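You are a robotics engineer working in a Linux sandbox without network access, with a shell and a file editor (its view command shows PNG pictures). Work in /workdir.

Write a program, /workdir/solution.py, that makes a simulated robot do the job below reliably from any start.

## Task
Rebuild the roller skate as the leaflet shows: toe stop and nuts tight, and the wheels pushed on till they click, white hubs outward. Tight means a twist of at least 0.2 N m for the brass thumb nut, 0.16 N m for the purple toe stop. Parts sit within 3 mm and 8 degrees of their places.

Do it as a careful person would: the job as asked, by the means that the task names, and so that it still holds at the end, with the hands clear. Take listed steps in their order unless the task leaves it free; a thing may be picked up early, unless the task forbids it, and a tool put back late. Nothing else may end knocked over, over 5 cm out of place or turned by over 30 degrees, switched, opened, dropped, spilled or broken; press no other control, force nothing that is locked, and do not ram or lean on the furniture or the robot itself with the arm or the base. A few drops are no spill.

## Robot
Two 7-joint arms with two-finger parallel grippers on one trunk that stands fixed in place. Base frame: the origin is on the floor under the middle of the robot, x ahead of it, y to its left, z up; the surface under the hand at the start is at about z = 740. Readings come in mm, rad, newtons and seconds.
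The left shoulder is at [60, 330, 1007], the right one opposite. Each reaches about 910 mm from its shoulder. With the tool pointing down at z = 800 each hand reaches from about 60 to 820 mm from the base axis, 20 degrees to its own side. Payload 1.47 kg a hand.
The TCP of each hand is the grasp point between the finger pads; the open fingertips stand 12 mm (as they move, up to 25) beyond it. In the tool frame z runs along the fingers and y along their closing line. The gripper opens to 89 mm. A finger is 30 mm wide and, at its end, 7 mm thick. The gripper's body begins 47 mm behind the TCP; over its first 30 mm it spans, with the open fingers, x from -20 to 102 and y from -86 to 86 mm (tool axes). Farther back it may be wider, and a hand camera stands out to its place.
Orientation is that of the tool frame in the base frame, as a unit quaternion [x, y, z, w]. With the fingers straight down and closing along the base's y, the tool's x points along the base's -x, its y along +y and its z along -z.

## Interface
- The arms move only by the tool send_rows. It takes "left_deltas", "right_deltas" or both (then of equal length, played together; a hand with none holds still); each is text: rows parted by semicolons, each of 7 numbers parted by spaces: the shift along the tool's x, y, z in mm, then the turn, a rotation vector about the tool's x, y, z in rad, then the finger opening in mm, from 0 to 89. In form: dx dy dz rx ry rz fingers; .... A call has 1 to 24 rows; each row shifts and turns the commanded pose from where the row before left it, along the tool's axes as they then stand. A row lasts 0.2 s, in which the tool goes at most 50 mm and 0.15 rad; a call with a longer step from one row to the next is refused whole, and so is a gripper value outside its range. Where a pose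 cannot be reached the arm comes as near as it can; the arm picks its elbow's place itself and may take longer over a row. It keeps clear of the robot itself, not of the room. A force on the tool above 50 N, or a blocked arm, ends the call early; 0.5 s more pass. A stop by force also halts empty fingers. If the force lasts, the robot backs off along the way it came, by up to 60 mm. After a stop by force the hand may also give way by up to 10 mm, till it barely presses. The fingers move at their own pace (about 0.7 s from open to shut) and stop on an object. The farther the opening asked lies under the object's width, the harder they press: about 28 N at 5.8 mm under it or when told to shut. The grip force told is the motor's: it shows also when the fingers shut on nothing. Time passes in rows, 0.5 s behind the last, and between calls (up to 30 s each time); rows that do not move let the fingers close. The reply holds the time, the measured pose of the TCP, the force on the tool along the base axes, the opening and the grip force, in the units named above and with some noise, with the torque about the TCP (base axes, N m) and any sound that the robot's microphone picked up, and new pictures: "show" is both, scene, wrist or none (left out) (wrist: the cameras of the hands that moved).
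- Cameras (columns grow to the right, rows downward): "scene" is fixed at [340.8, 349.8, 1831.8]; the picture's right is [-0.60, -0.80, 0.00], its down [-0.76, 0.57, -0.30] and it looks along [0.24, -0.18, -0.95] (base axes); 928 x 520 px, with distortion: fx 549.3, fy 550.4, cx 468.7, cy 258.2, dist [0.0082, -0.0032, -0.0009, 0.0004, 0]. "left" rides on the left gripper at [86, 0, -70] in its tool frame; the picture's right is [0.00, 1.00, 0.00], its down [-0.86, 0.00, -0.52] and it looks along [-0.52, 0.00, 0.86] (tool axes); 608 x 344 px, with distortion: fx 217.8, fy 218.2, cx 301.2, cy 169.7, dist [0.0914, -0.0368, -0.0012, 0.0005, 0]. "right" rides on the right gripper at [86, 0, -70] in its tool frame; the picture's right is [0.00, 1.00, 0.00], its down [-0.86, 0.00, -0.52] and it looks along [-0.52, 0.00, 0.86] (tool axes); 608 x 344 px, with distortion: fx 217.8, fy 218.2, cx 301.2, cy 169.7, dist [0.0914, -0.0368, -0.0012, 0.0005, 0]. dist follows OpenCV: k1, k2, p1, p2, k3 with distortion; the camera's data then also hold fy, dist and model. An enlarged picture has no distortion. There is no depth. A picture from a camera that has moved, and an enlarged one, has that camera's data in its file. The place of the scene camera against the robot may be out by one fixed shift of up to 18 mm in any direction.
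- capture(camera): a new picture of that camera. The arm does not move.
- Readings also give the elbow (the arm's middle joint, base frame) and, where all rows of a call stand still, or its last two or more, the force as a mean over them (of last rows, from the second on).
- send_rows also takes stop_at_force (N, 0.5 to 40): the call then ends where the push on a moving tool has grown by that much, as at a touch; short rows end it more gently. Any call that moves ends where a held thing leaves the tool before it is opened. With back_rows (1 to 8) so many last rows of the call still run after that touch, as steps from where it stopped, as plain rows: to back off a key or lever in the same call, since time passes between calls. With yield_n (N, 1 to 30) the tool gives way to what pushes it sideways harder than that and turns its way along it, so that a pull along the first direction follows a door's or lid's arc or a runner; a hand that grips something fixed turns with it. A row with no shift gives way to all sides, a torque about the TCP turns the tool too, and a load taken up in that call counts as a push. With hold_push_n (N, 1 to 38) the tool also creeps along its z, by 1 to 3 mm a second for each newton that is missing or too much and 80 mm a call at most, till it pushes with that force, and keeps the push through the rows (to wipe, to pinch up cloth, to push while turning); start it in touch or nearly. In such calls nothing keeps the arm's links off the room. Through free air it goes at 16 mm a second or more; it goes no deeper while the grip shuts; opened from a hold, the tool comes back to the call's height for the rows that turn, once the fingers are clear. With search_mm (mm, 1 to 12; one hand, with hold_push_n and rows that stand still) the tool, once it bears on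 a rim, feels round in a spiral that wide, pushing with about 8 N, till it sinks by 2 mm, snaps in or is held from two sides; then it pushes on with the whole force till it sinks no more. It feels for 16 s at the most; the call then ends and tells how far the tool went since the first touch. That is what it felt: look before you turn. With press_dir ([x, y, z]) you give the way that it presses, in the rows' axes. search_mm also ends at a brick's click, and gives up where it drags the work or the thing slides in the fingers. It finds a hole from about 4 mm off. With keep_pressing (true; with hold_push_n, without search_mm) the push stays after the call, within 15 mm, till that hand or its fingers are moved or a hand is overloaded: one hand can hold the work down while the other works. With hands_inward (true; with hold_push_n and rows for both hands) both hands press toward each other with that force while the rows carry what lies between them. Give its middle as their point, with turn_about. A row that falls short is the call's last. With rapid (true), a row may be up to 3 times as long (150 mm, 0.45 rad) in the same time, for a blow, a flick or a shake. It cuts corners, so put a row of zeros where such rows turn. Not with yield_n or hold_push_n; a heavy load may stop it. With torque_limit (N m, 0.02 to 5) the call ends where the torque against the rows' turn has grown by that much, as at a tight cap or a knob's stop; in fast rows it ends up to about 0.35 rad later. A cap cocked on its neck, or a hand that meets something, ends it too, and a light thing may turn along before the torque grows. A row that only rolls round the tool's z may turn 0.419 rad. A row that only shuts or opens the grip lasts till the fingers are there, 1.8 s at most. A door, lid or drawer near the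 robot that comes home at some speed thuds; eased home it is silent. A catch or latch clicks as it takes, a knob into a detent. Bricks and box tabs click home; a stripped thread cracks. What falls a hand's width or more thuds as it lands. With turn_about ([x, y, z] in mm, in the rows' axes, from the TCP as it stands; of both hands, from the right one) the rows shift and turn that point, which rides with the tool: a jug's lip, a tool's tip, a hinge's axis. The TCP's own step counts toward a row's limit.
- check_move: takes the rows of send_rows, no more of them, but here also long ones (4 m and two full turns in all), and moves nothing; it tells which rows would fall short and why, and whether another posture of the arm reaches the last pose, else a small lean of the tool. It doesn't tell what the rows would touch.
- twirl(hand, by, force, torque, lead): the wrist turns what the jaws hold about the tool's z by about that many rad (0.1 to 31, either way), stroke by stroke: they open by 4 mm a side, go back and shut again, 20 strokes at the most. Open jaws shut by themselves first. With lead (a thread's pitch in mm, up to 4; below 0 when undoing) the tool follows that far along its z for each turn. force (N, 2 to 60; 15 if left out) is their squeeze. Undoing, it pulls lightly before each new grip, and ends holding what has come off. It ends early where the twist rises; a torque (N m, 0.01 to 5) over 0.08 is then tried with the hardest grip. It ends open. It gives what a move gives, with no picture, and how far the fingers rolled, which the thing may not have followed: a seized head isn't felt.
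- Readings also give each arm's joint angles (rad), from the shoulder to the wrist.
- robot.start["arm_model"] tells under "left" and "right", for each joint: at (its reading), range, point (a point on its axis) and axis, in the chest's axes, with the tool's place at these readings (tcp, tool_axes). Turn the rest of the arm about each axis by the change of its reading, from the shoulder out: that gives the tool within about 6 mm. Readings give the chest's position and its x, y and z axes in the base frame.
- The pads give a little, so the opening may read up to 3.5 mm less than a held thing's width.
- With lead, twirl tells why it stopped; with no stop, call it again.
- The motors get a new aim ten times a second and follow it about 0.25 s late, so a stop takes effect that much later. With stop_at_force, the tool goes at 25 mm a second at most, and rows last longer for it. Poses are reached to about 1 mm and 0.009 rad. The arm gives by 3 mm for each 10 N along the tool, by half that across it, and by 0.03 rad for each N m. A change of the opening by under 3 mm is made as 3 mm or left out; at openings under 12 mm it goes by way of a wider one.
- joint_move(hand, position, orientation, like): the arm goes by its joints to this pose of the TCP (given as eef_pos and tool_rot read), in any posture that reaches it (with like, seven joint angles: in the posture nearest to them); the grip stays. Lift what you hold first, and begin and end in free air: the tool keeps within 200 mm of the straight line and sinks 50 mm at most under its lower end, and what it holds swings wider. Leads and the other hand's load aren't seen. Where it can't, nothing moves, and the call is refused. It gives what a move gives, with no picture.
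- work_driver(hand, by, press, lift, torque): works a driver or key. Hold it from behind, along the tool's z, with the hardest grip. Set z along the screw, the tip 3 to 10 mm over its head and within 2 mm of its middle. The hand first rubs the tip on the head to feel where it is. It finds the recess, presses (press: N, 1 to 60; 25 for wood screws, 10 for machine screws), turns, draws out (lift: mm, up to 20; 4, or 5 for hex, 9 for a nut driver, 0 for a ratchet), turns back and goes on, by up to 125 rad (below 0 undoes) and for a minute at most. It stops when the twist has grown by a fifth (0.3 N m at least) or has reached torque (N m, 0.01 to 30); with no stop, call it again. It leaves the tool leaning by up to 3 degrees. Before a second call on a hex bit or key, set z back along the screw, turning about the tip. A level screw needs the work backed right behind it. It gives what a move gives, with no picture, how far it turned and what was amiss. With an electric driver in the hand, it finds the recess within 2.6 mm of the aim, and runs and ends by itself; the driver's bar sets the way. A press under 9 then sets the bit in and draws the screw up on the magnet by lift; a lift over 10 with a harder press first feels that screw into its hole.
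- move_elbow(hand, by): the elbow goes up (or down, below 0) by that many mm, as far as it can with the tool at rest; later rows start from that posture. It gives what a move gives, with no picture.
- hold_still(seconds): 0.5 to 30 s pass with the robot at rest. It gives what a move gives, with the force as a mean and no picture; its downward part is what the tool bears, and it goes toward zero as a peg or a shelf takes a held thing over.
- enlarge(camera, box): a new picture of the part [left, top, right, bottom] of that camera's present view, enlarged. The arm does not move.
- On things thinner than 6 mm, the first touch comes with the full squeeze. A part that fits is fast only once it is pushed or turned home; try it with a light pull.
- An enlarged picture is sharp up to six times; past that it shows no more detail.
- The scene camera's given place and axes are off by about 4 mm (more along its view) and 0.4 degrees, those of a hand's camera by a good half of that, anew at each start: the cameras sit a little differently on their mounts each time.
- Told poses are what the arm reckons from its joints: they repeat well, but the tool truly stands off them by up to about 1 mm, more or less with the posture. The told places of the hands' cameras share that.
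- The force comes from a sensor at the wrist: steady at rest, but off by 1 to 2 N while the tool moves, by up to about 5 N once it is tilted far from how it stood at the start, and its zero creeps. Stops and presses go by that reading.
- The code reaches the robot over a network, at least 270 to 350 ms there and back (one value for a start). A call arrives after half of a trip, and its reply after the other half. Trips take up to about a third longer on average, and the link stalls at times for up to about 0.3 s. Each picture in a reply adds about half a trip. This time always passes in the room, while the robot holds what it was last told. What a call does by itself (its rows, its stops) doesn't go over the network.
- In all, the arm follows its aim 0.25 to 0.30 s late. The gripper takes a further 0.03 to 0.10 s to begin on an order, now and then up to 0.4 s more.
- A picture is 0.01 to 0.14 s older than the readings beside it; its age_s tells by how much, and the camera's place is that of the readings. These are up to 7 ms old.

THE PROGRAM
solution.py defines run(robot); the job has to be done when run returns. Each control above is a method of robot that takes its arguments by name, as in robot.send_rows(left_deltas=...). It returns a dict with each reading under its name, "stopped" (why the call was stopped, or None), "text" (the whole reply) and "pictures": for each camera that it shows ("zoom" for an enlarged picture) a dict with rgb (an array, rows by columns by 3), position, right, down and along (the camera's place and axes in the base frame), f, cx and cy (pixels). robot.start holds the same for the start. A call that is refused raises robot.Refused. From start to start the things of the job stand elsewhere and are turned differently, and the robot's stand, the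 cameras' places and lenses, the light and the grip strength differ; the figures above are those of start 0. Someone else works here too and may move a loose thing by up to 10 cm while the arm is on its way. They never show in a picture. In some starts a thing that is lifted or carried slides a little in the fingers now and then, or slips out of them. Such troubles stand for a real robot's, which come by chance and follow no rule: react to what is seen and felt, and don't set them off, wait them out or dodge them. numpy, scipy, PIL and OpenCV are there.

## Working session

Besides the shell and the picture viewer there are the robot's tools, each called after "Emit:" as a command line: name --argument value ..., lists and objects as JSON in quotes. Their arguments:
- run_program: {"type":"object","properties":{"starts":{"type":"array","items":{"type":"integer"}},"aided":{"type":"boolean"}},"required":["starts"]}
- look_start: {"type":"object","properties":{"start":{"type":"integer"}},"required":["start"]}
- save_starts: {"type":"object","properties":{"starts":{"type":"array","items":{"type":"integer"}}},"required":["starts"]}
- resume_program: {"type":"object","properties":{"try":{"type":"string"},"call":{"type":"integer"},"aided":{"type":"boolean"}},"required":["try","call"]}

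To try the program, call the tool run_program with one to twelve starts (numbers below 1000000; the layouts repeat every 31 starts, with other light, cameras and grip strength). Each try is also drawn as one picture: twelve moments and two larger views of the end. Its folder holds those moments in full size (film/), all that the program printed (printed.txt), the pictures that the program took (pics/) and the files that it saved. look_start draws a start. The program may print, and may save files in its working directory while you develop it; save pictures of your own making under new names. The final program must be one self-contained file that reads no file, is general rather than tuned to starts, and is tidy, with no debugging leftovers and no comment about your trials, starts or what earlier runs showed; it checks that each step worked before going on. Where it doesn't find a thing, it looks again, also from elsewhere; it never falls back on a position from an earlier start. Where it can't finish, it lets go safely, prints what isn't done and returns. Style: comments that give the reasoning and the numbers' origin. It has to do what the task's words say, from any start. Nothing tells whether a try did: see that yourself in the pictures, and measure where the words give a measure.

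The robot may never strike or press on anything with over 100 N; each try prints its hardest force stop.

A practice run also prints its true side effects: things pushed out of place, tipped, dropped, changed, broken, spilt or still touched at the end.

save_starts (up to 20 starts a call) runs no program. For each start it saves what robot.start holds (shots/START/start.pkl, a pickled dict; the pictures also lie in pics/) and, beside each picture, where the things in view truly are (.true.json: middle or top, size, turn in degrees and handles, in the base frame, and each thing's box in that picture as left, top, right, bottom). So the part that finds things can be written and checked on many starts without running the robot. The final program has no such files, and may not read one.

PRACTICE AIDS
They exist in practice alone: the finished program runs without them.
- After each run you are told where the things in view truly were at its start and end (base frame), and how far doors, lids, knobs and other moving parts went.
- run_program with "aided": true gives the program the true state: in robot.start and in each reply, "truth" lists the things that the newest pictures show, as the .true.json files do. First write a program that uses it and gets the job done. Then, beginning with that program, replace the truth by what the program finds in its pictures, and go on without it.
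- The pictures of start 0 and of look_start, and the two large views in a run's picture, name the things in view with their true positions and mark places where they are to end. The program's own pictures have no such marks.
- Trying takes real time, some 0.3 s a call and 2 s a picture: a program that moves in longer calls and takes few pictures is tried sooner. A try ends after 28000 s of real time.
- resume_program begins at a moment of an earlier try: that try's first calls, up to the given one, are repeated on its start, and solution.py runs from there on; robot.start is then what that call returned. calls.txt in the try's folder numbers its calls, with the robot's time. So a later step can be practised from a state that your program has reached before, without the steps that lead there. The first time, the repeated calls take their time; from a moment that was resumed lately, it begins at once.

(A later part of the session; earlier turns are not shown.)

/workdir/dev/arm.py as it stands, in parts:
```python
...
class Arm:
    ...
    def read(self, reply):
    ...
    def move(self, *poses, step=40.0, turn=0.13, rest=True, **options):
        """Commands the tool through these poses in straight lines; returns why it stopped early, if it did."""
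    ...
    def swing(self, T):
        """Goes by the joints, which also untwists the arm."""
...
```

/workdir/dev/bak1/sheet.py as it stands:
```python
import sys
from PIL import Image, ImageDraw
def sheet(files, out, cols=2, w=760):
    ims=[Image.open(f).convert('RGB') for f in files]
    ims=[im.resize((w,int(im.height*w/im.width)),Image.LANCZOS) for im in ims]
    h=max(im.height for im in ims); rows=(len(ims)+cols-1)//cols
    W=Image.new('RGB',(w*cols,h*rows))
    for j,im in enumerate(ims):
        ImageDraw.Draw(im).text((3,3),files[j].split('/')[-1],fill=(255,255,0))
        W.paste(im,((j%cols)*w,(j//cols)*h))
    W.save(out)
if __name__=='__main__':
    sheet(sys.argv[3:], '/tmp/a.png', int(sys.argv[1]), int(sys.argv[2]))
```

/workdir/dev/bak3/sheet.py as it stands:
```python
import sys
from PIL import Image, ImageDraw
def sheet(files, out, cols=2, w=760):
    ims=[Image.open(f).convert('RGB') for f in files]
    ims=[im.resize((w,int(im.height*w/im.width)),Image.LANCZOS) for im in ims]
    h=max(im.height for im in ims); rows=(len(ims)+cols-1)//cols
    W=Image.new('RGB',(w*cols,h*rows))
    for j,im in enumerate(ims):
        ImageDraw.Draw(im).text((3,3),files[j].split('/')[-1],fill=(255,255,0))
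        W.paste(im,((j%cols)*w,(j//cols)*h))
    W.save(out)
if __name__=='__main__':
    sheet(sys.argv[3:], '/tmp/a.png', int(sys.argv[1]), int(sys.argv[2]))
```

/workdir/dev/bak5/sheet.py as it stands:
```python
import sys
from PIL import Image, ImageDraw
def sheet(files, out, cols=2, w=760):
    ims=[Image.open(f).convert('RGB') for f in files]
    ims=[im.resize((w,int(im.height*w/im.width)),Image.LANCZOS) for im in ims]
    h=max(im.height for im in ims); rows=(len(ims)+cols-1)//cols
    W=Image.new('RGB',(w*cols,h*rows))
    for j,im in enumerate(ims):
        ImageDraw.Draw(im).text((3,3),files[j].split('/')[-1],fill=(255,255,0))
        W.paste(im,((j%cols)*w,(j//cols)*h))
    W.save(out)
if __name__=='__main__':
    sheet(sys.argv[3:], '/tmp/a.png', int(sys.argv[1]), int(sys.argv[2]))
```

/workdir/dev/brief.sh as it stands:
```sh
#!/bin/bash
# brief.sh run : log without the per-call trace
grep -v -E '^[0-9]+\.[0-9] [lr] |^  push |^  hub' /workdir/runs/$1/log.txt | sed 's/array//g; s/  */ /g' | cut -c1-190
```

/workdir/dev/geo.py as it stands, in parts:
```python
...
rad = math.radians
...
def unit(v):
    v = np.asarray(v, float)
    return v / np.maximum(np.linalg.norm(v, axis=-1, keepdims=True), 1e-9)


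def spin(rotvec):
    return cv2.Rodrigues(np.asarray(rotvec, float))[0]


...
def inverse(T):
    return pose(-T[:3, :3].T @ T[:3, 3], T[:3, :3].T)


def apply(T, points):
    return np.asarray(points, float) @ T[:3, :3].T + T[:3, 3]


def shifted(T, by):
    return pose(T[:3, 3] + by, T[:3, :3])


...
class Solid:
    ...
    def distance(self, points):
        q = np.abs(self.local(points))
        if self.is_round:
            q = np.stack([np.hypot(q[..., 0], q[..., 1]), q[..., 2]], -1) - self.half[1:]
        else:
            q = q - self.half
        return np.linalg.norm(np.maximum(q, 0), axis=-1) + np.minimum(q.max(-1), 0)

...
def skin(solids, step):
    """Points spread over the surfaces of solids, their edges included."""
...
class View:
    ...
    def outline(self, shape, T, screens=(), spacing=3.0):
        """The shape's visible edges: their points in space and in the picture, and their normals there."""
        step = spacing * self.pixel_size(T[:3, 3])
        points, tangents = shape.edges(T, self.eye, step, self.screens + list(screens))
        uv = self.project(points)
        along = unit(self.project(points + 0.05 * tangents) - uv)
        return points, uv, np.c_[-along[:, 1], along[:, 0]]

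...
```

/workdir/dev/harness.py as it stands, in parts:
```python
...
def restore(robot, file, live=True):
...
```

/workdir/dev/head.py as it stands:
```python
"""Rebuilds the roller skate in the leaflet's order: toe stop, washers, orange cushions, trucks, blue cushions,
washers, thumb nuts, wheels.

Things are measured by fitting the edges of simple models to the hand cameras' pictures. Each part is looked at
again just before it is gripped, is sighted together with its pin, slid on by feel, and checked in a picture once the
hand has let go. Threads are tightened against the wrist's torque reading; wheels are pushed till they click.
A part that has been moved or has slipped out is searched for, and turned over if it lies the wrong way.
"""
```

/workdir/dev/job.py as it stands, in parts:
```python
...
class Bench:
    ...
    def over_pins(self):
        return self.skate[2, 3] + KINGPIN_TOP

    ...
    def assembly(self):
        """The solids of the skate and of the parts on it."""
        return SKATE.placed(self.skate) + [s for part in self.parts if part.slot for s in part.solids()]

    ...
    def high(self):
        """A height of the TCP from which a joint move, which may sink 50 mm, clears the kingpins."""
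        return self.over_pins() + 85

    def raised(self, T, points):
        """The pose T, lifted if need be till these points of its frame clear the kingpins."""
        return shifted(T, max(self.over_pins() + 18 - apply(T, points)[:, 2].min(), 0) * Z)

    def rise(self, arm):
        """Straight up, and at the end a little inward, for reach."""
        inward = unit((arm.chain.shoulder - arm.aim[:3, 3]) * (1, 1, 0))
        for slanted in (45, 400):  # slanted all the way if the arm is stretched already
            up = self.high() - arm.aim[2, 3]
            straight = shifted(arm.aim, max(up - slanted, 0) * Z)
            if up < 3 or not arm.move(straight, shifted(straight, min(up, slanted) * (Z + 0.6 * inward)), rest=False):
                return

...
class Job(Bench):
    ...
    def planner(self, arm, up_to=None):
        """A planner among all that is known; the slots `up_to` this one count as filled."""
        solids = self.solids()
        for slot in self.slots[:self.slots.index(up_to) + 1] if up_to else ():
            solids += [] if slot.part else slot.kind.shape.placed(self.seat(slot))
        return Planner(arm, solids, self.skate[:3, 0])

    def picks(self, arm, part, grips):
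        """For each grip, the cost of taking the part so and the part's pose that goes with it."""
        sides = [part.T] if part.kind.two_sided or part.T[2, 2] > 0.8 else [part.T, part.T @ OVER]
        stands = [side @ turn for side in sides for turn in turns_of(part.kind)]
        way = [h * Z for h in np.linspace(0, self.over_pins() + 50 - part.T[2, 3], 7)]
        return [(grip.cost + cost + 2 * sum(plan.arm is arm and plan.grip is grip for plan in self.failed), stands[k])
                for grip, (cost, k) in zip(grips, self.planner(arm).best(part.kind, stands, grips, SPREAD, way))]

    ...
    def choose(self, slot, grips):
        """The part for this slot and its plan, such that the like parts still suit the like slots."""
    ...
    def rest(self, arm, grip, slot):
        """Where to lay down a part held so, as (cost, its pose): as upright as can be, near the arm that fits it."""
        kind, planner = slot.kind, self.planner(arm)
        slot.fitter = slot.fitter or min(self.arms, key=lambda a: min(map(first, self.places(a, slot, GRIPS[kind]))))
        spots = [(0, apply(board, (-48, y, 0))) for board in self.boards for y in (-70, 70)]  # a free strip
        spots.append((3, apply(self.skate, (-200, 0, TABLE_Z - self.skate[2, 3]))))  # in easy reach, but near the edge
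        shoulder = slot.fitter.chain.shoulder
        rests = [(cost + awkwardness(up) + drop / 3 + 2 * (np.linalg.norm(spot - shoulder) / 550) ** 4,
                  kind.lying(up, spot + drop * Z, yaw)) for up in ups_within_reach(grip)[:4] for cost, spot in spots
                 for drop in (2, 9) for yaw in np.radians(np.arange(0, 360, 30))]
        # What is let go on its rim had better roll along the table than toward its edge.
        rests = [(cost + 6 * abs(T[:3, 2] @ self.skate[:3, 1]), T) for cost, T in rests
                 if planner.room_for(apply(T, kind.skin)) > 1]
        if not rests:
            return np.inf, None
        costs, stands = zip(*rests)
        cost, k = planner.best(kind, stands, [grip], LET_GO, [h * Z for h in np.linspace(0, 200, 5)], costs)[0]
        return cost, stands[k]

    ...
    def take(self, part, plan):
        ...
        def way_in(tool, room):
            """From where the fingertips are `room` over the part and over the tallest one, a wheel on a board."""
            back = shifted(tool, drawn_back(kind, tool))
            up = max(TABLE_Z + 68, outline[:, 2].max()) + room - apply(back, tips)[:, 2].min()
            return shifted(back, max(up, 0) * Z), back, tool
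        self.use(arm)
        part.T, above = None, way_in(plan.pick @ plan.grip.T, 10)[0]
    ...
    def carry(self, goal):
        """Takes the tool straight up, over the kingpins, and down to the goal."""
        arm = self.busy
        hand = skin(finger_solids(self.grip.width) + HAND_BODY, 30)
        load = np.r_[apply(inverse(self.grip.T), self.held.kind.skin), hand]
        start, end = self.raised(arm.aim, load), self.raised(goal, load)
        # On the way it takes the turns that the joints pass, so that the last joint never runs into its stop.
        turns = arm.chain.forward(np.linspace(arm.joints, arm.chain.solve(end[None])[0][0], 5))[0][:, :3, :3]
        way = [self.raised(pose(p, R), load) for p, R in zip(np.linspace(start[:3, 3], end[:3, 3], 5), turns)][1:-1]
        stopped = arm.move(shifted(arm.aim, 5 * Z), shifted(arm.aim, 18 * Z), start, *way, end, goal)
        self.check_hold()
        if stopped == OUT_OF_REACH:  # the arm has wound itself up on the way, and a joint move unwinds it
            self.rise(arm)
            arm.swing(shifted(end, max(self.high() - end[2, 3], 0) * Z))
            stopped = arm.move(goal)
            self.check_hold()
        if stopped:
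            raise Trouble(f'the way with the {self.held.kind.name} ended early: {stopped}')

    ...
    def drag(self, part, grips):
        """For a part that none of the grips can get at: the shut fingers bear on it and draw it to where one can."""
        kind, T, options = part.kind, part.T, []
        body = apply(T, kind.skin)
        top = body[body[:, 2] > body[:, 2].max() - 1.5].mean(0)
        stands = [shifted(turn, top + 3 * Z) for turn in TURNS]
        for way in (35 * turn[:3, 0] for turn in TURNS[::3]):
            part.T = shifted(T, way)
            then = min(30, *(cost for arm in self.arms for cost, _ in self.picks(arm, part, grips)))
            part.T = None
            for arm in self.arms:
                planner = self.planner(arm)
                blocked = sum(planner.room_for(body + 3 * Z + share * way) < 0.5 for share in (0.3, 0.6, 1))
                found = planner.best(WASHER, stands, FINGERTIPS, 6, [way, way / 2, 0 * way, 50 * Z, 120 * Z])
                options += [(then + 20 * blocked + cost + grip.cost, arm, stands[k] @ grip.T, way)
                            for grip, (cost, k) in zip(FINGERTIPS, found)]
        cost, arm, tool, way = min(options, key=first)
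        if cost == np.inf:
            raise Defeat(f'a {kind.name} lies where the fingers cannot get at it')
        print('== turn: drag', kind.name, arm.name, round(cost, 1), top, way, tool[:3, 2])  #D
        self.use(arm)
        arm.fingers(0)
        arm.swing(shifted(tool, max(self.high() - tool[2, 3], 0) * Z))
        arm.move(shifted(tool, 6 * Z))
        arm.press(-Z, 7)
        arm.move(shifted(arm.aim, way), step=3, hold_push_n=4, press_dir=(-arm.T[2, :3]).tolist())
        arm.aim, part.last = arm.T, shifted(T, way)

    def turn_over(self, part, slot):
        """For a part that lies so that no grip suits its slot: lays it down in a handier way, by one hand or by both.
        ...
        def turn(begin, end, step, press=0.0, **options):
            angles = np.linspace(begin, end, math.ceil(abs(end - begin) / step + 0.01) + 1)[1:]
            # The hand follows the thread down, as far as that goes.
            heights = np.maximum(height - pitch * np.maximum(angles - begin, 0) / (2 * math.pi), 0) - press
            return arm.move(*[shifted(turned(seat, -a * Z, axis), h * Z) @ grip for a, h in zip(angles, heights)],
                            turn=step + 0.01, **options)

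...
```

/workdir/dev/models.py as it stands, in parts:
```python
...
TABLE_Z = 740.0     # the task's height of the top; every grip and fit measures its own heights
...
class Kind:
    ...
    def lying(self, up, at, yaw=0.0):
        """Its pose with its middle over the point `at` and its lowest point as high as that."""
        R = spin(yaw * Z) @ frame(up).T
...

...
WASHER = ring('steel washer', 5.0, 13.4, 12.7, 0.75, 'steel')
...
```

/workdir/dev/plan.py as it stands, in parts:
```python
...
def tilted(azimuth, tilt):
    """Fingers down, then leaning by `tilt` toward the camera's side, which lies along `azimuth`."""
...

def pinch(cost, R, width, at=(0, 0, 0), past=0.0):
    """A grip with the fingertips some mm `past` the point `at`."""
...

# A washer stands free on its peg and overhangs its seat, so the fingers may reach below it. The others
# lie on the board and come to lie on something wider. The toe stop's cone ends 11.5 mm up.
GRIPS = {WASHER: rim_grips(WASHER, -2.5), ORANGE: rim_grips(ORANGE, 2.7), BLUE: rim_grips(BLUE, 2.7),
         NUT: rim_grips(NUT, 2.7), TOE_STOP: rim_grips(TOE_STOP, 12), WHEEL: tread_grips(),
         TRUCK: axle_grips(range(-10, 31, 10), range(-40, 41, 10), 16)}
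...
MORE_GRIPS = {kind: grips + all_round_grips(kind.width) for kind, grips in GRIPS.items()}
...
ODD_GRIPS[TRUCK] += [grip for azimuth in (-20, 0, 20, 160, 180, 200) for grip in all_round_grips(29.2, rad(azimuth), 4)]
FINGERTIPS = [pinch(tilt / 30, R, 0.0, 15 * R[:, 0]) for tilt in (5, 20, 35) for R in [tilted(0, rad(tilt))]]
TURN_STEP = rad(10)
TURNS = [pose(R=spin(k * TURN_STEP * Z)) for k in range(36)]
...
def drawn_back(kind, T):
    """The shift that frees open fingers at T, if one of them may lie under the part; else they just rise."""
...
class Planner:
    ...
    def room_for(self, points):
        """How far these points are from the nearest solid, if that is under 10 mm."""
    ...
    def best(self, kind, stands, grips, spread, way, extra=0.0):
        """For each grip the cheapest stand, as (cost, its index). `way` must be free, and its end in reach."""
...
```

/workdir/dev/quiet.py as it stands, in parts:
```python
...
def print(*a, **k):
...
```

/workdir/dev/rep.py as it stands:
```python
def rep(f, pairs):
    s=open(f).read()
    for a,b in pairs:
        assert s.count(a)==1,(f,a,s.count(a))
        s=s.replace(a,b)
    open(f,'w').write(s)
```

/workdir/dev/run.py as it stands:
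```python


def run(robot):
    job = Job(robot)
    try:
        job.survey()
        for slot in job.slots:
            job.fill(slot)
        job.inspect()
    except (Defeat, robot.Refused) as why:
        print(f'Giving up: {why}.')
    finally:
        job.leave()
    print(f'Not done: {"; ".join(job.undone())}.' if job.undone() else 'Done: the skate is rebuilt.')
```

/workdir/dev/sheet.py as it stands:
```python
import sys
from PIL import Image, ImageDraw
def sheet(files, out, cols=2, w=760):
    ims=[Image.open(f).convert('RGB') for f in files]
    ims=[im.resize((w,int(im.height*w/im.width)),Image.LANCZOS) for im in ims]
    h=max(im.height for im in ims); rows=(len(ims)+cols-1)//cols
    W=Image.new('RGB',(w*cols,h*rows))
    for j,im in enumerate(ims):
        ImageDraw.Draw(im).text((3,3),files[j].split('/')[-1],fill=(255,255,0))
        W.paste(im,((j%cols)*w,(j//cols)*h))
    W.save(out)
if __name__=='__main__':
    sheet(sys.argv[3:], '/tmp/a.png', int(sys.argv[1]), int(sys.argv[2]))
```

```bash
cd /workdir/dev; ./brief.sh 047_start43 | tail -22 | cut -c1-170; grep -A12 "== upper front" ../runs/047_start43/log.txt | cut -c1-170; cd ../runs/047_start43; python3 ../../dev/sheet.py 2 608 $(ls f*.jpg | tail -4)
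```

```text
 held 0.74 [-0.22 0.1 -0.09] [-0.01 0.11 -0. ] slid 0.77 [-0.32 0.11 -0.99] [-0.11 0.72 -0. ]
 host 0.81 [0.67 2.07 0.27] pin 0.63 [-0.02 0. 0. ]
 pressed -0.53 [-0.24 -0.6 -0.57]
 seated 0.62 [-0.5 0.24 0.46] [ 0.68 2.13 -0.01]
CHECKPOINT 239
== upper rear steel washer: right cost 4.86 from [795.48 -54.07 761.02] z [ 0.35 0.54 -0.77] -> [ 0.56 0.32 -0.77] arc 0
 pick steel washer 0.81 (([796.13, -53.55, 761.26]), ([0.65, 0.52, 0.24]), ([-0., 0., -0.]))
 held 0.76 [ 0.01 -0.11 -0.05] [0.01 0. 0. ] slid 0.77 [-0.03 -0.1 -0.35] [0.39 0.84 0.04]
 host 0.92 [0.75 1.73 0.41] pin 0.86 [-0. 0. 0.]
 pressed -0.78 [ 0.19 -0.16 -0.75]
 seated 0.73 [-0.12 0.58 -0.7 ] [ 0.11 0.3 -0. ]
CHECKPOINT 256
== upper front steel washer: left cost 5.74 from [644.13 185.01 761.16] z [ 0. -0.77 -0.64] -> [ 0.66 0.39 -0.64] arc 0
 pick steel washer 0.73 (([641.41, 184.95, 761.89]), ([-2.72, -0.06, 0.73]), ([ 0., -0., 0.]))
upper front steel washer: the steel washer slipped out of the fingers; trying again
 wide steel washer [641.9 184.93 755. ] [[658.0, 166.0, 752.0], [767.0, 204.0, 742.0], [798.0, 208.0, 742.0], [565.0, 164.0, 742.0], [764.0, 182.0, 742.0], [766.0, 226.0,
 stray 0.46 [660.36 160.97 755.92] [-0.12 0.09 0.99]
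 two looks 0.48 [660.29 161.15 754.02] [ 0. -0. 1.] leaning 0.49 [660.34 161.07 754.17] [0.02 0.03 1. ]
 air 1.5
 room -0.7 True
DEFEAT a steel washer lies where the fingers cannot get at it
Not done: upper front steel washer not fitted; rear brass thumb nut not fitted; front brass thumb nut not fitted; rear left wheel not fitted; rear right wheel not fitted;
== upper front steel washer: left cost 5.74 from [644.13 185.01 761.16] z [ 0.   -0.77 -0.64] -> [ 0.66  0.39 -0.64] arc 0
560.3 r move<rise<use p[ 732.3   93.9 1045.6] F[-0.5 -0.9 -0.2] M[ 0.13 -0.07  0.04] g38.0 q0.6 0.7 -0.1 1.1 0.1 0.6 0.0
562.9 r swing<park<use p[ 471.8 -412.5 1109.7] F[-0.1 -0.6 -0.3] M[ 0.09 -0.03  0.04] g38.0 q-0.2 -0.6 -0.0 2.3 -0.0 0.9 0.0
566.0 l swing<take<attempt p[ 644.4  193.  1045.8] F[ 0.   0.  -0.7] M[-0.07  0.02  0.04] g35.9 q-0.3 0.4 0.3 1.5 0.8 1.4 -1.8
568.3 l move<take<attempt p[644.3 193.3 845.5] F[ 0.1 -0.5 -0.7] M[-0.01  0.03  0.02] g46.8 q-0.3 0.7 0.3 1.7 0.8 1.1 -2.1
  pick steel washer 0.73 (array([641.41, 184.95, 761.89]), array([-2.72, -0.06,  0.73]), array([ 0., -0.,  0.]))
572.3 l move<take<attempt p[641.5 193.8 787.5] F[ 0.  -0.2 -0.4] M[-0.01  0.02  0.04] g47.2 q-0.3 0.8 0.3 1.7 0.9 1.0 -2.2
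573.7 l fingers<take<attempt p[641.5 193.9 787.5] F[ 0.  -0.3 -0.1] M[0.   0.02 0.04] g26.5 q-0.3 0.8 0.3 1.7 0.9 1.0 -2.2
576.3 l move<carry<slide_on p[ 642.2  193.3 1007.8] F[ 0.1  0.  -0.3] M[-0.03  0.03  0.01] g0.0 q-0.3 0.4 0.3 1.6 0.8 1.3 -1.8 heard: thud stopped in row 9 (left hand): t
upper front steel washer: the steel washer slipped out of the fingers; trying again
577.7 l move<rise<use p[ 619.8  198.5 1044.7] F[ 0.4 -0.2 -0.8] M[-0.04  0.06 -0.02] g0.0 q-0.3 0.3 0.3 1.6 0.8 1.3 -1.8
580.9 l swing<overlook<sightings p[ 598.3  196.5 1046. ] F[ 0.3 -0.4  0.1] M[0.04 0.04 0.03] g0.0 q0.2 -0.1 0.0 2.0 0.0 0.7 -0.0
582.5 l fingers<overlook<sightings p[ 597.7  196.5 1045.6] F[ 0.3 -0.2 -0.1] M[0.02 0.04 0.02] g88.8 q0.2 -0.1 0.0 2.1 0.0 0.7 -0.0
```

View /tmp/a.png

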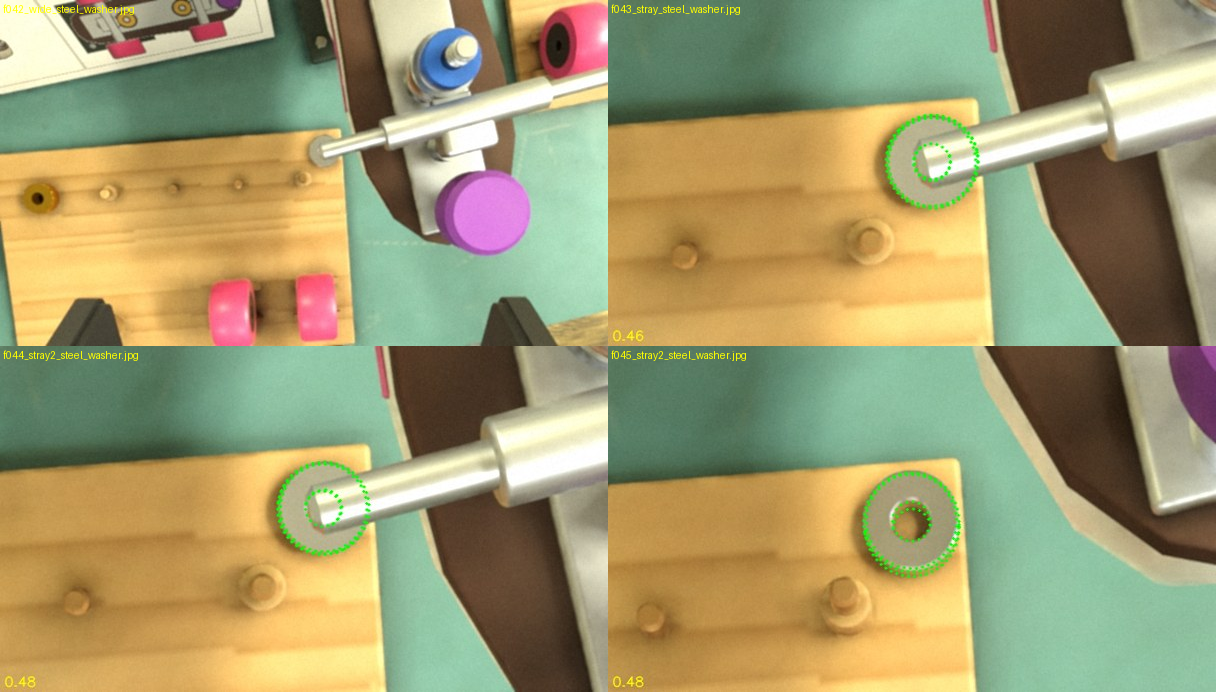

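```bash
cd /workdir/dev; mkdir -p bak7; cp geo.py models.py arm.py plan.py job.py harness.py run.py bak7/; python3 - <<'E'
exec(open('rep.py').read())
rep('plan.py',[
("""# A washer stands free on its peg""","""def poke(tilt, lean):
    \"\"\"The shut fingers with their lowest edge on a point. Leaning sideways, the hand gets best under an overhang.\"\"\"
    R = tilted(0, rad(tilt)) @ spin(rad(lean) * X)
    return pinch((tilt + abs(lean)) / 30, R, 0.0, R @ (15 * np.sign(tilt), 7.5 * np.sign(lean) * np.sign(R[2, 1] * lean), 0))


# A washer stands free on its peg"""),
("""FINGERTIPS = [pinch(tilt / 30, R, 0.0, 15 * R[:, 0]) for tilt in (5, 20, 35) for R in [tilted(0, rad(tilt))]]
""","""FINGERTIPS = [poke(tilt, 0) for tilt in (5, 20, 35, 50)] + [poke(0, lean) for lean in (-48, -40, -30, 30, 40, 48)]
"""),
])
rep('plan.py',[("R @ (15 * np.sign(tilt), 7.5 * np.sign(lean) * np.sign(R[2, 1] * lean), 0))","R @ (np.sign(R[2].round(3)) * (15, 7.5, 0)))")])
rep('job.py',[
("""    def rise(self, arm):
""","""    def way_out(self, kind, T):
        \"\"\"The shifts that take a part at T out from under the skate, till it can go straight up. Mostly it can.\"\"\"
        x, _, z = apply(inverse(self.skate), T[:3, 3])
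        away = (T[:3, 3] - apply(self.skate, (np.clip(x, -88, 100), 0, 0))) * (1, 1, 0)  # from the sole's middle line
        if z > -50 or np.linalg.norm(away) > 110 + kind.radius:
            return [0 * Z]
        column = apply(T, kind.skin[::3]) + np.arange(25, 230, 12)[:, None, None] * Z
        for aside in range(0, 121, 12):
            if min(solid.distance(column + aside * unit(away)).min() for solid in self.assembly()) > 20:
                break
        return [0 * Z] + [25 * Z, 25 * Z + aside * unit(away)] * (aside > 0)  # 25 mm lift it over the boards' pegs

    def rise(self, arm):
"""),
("""        way = [h * Z for h in np.linspace(0, self.over_pins() + 50 - part.T[2, 3], 7)]
        return [(grip.cost""","""        *way, out = self.way_out(part.kind, part.T)
        way += [out + h * Z for h in np.linspace(0, self.over_pins() + 50 - part.T[2, 3] - out[2], 7)]
        return [(grip.cost"""),
("""                 if planner.room_for(apply(T, kind.skin)) > 1]
""","""                 if planner.room_for(apply(T, kind.skin)) > 1 and len(self.way_out(kind, T)) == 1]
"""),
("""            back = shifted(tool, drawn_back(kind, tool))
            up = max(TABLE_Z + 68, outline[:, 2].max()) + room - apply(back, tips)[:, 2].min()
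            return shifted(back, max(up, 0) * Z), back, tool
""","""            back = [shifted(tool, drawn_back(kind, tool) + shift) for shift in self.way_out(kind, plan.pick)[::-1]]
            up = max(TABLE_Z + 68, outline[:, 2].max()) + room - apply(back[0], tips)[:, 2].min()
            return shifted(back[0], max(up, 0) * Z), *back, tool
"""),
("""        start, end = self.raised(arm.aim, load), self.raised(goal, load)
""","""        out = [shifted(arm.aim, shift) for shift in self.way_out(self.held.kind, arm.T @ inverse(self.grip.T))]
        start, end = self.raised(out[-1], load), self.raised(goal, load)
"""),
("""        stopped = arm.move(shifted(arm.aim, 5 * Z), shifted(arm.aim, 18 * Z), start, *way, end, goal)
""","""        stopped = arm.move(shifted(arm.aim, 5 * Z), shifted(arm.aim, 18 * Z), *out[1:], start, *way, end, goal)
"""),
("""        for way in (35 * turn[:3, 0] for turn in TURNS[::3]):
""","""        for way in (length * turn[:3, 0] for turn in TURNS[::3] for length in (35, 70)):
"""),
("""                found = planner.best(WASHER, stands, FINGERTIPS, 6, [way, way / 2, 0 * way, 50 * Z, 120 * Z])
""","""                shifts = [0 * way, way / 2] + [way + h * Z for h in range(0, 201, 50)]
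                found = planner.best(WASHER, stands, FINGERTIPS, 6, shifts)
"""),
("""        arm.swing(shifted(tool, max(self.high() - tool[2, 3], 0) * Z))
        arm.move(shifted(tool, 6 * Z))
""","""        arm.swing(shifted(tool, way + max(self.high() - tool[2, 3], 0) * Z))
        arm.move(shifted(tool, way + 6 * Z))  # it comes in by the way that it leaves
        arm.move(shifted(tool, 6 * Z), step=11)
"""),
])
E
grep -n "def drawn_back" -A3 plan.py
cat > t47.py <<'E'
exec(open('/workdir/dev/off.py').read())
class Stop(Exception): pass
def stop(*a): raise Stop
job=restore(R(),'/workdir/runs/047_start43/ck256.pkl',live=False); job.take=stop; job.use=stop
slot=[s for s in job.slots if not s.part][0]; print(slot.name)
part=[p for p in job.parts if p.kind is WASHER and not p.slot][0]
print(job.way_out(WASHER,part.T)); t0=time.time()
p,plan=job.choose(slot,GRIPS[WASHER]); print(plan.cost,plan.arm.name,(plan.pick@plan.grip.T)[:3,2],time.time()-t0)
for at in [(660,161,750),(640,150,740),(620,110,740),(680,60,740),(760,40,740),(760,175,740),(700,175,740),(590,100,740)]:
    part.T=WASHER.lying(Z,np.array(at,float)); t0=time.time()
    p,plan=job.choose(slot,MORE_GRIPS[WASHER]); print(at,job.way_out(WASHER,part.T)[-1],round(plan.cost,1),plan.arm.name,(plan.pick@plan.grip.T)[:3,2])
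    if plan.cost==np.inf:
        try: job.turn_over(part,slot)
        except Stop: pass
        except Defeat as e: print(e)
    print('   ',round(time.time()-t0,1))
E
python3 t47.py
```

```text
85:def drawn_back(kind, T):
86-    """The shift that frees open fingers at T, if one of them may lie under the part; else they just rise."""
87-    return -20 * T[:3, 2] * (kind is TRUCK or abs(T[2, 1]) > 0.3)
88-
upper front steel washer
[array([0., 0., 0.]), array([ 0.,  0., 25.]), array([-0.09, 24.  , 25.  ])]
3.9943124768611544 left [ 0.   -0.77 -0.64] 0.33554792404174805
(660, 161, 750) [-0.14 48.   25.  ] inf left [ 0.  0. -1.]
== turn: drag steel washer left 6.2 [660.   161.   754.62] [60.62 35.    0.  ] [ 0.25 -0.7  -0.67]
    23.8
(640, 150, 740) [-0.13 60.   25.  ] inf left [ 0.  0. -1.]
a steel washer lies where the fingers cannot get at it
    22.9
(620, 110, 740) [-70.9   12.53  25.  ] inf left [ 0.  0. -1.]
a steel washer lies where the fingers cannot get at it
    26.6
(680, 60, 740) [  0.27 -36.    25.  ] inf left [ 0.  0. -1.]
a steel washer lies where the fingers cannot get at it
    24.1
(760, 40, 740) [  0.17 -24.    25.  ] inf left [ 0.  0. -1.]
a steel washer lies where the fingers cannot get at it
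    20.1
(760, 175, 740) [-0.12 36.   25.  ] inf left [ 0.  0. -1.]
== turn: drag steel washer left 6.2 [760.   175.   744.62] [ 0. 70.  0.] [ 0.25 -0.7  -0.67]
    19.5
(700, 175, 740) [-0.08 24.   25.  ] inf left [ 0.  0. -1.]
== turn: drag steel washer left 5.6 [700.   175.   744.62] [35.   60.62  0.  ] [ 0.13 -0.75 -0.64]
    20.2
(590, 100, 740) [-35.21  -7.52  25.  ] inf left [ 0.  0. -1.]
== turn: drag steel washer left 4.5 [590.   100.   744.62] [-70.   0.   0.] [ 0.48  0.57 -0.67]
    28.0
```

```bash
cd /workdir/dev; ls; wc -l head.py geo.py models.py arm.py plan.py job.py run.py; cat mk.sh final.sh; diff bak7/job.py job.py; diff bak7/plan.py plan.py
```

```text
arm.py
bak1
bak2
bak3
bak4
bak5
bak6
bak7
brief.sh
cal.py
dbg.py
e1.py
e10.py
e11.py
e12.py
e13.py
e14.py
e15.py
e16.py
e17.py
e18.py
e19.py
e2.py
e3.py
e4.py
e5.py
e6.py
e7.py
e8.py
e9.py
ex.py
final.sh
geo.py
harness.py
head.py
job.py
job_old.py
lib0.py
main.py
meas.py
mk.sh
models.py
off.py
plan.py
quiet.py
rep.py
run.py
sheet.py
stub.py
t1.py
t11.py
t12.py
t13.py
t14.py
t15.py
t16.py
t17.py
t18.py
t19.py
t2.py
t20.py
t21.py
t22.py
t23.py
t24.py
t25.py
t26.py
t27.py
t28.py
t29.py
t3.py
t30.py
t31.py
t32.py
t33.py
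t34.py
t35.py
t36.py
t37.py
t38.py
t39.py
t4.py
t40.py
t41.py
t42.py
t43.py
t44.py
t45.py
t46.py
t47.py
t5.py
t6.py
t7.py
t8.py
t9.py
tri.py
     8 head.py
   383 geo.py
   255 models.py
   182 arm.py
   247 plan.py
   809 job.py
    14 run.py
  1898 total
#!/bin/bash
# mk.sh main [resume-file]
cd /workdir/dev
{ cat geo.py models.py arm.py plan.py job.py $EXTRA dbg.py quiet.py stub.py harness.py $1.py; echo "RESUME = '$2'"; echo "COUNT = ${3:-99}"; } > ../solution.py
python3 -m py_compile ../solution.py
#!/bin/bash
# final.sh [out] : the tidy build
cd /workdir/dev
cat head.py geo.py models.py arm.py plan.py job.py run.py | grep -v '#D$' > ${1:-../solution.py}
python3 -m py_compile ${1:-../solution.py}
39a40,51
>     def way_out(self, kind, T):
>         """The shifts that take a part at T out from under the skate, till it can go straight up. Mostly it can."""
>         x, _, z = apply(inverse(self.skate), T[:3, 3])
>         away = (T[:3, 3] - apply(self.skate, (np.clip(x, -88, 100), 0, 0))) * (1, 1, 0)  # from the sole's middle line
>         if z > -50 or np.linalg.norm(away) > 110 + kind.radius:
>             return [0 * Z]
>         column = apply(T, kind.skin[::3]) + np.arange(25, 230, 12)[:, None, None] * Z
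>         for aside in range(0, 121, 12):
>             if min(solid.distance(column + aside * unit(away)).min() for solid in self.assembly()) > 20:
>                 break
>         return [0 * Z] + [25 * Z, 25 * Z + aside * unit(away)] * (aside > 0)  # 25 mm lift it over the boards' pegs
> 
261c273,274
<         way = [h * Z for h in np.linspace(0, self.over_pins() + 50 - part.T[2, 3], 7)]
---
>         *way, out = self.way_out(part.kind, part.T)
>         way += [out + h * Z for h in np.linspace(0, self.over_pins() + 50 - part.T[2, 3] - out[2], 7)]
305c318
<                  if planner.room_for(apply(T, kind.skin)) > 1]
---
>                  if planner.room_for(apply(T, kind.skin)) > 1 and len(self.way_out(kind, T)) == 1]
347,349c360,362
<             back = shifted(tool, drawn_back(kind, tool))
<             up = max(TABLE_Z + 68, outline[:, 2].max()) + room - apply(back, tips)[:, 2].min()
<             return shifted(back, max(up, 0) * Z), back, tool
---
>             back = [shifted(tool, drawn_back(kind, tool) + shift) for shift in self.way_out(kind, plan.pick)[::-1]]
>             up = max(TABLE_Z + 68, outline[:, 2].max()) + room - apply(back[0], tips)[:, 2].min()
>             return shifted(back[0], max(up, 0) * Z), *back, tool
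398c411,412
<         start, end = self.raised(arm.aim, load), self.raised(goal, load)
---
>         out = [shifted(arm.aim, shift) for shift in self.way_out(self.held.kind, arm.T @ inverse(self.grip.T))]
>         start, end = self.raised(out[-1], load), self.raised(goal, load)
402c416
<         stopped = arm.move(shifted(arm.aim, 5 * Z), shifted(arm.aim, 18 * Z), start, *way, end, goal)
---
>         stopped = arm.move(shifted(arm.aim, 5 * Z), shifted(arm.aim, 18 * Z), *out[1:], start, *way, end, goal)
452c466
<         for way in (35 * turn[:3, 0] for turn in TURNS[::3]):
---
>         for way in (length * turn[:3, 0] for turn in TURNS[::3] for length in (35, 70)):
459c473,474
<                 found = planner.best(WASHER, stands, FINGERTIPS, 6, [way, way / 2, 0 * way, 50 * Z, 120 * Z])
---
>                 shifts = [0 * way, way / 2] + [way + h * Z for h in range(0, 201, 50)]
>                 found = planner.best(WASHER, stands, FINGERTIPS, 6, shifts)
468,469c483,485
<         arm.swing(shifted(tool, max(self.high() - tool[2, 3], 0) * Z))
<         arm.move(shifted(tool, 6 * Z))
---
>         arm.swing(shifted(tool, way + max(self.high() - tool[2, 3], 0) * Z))
>         arm.move(shifted(tool, way + 6 * Z))  # it comes in by the way that it leaves
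>         arm.move(shifted(tool, 6 * Z), step=11)
52a53,58
> def poke(tilt, lean):
>     """The shut fingers with their lowest edge on a point. Leaning sideways, the hand gets best under an overhang."""
>     R = tilted(0, rad(tilt)) @ spin(rad(lean) * X)
>     return pinch((tilt + abs(lean)) / 30, R, 0.0, R @ (np.sign(R[2].round(3)) * (15, 7.5, 0)))
> 
> 
68c74
< FINGERTIPS = [pinch(tilt / 30, R, 0.0, 15 * R[:, 0]) for tilt in (5, 20, 35) for R in [tilted(0, rad(tilt))]]
---
> FINGERTIPS = [poke(tilt, 0) for tilt in (5, 20, 35, 50)] + [poke(0, lean) for lean in (-48, -40, -30, 30, 40, 48)]
```

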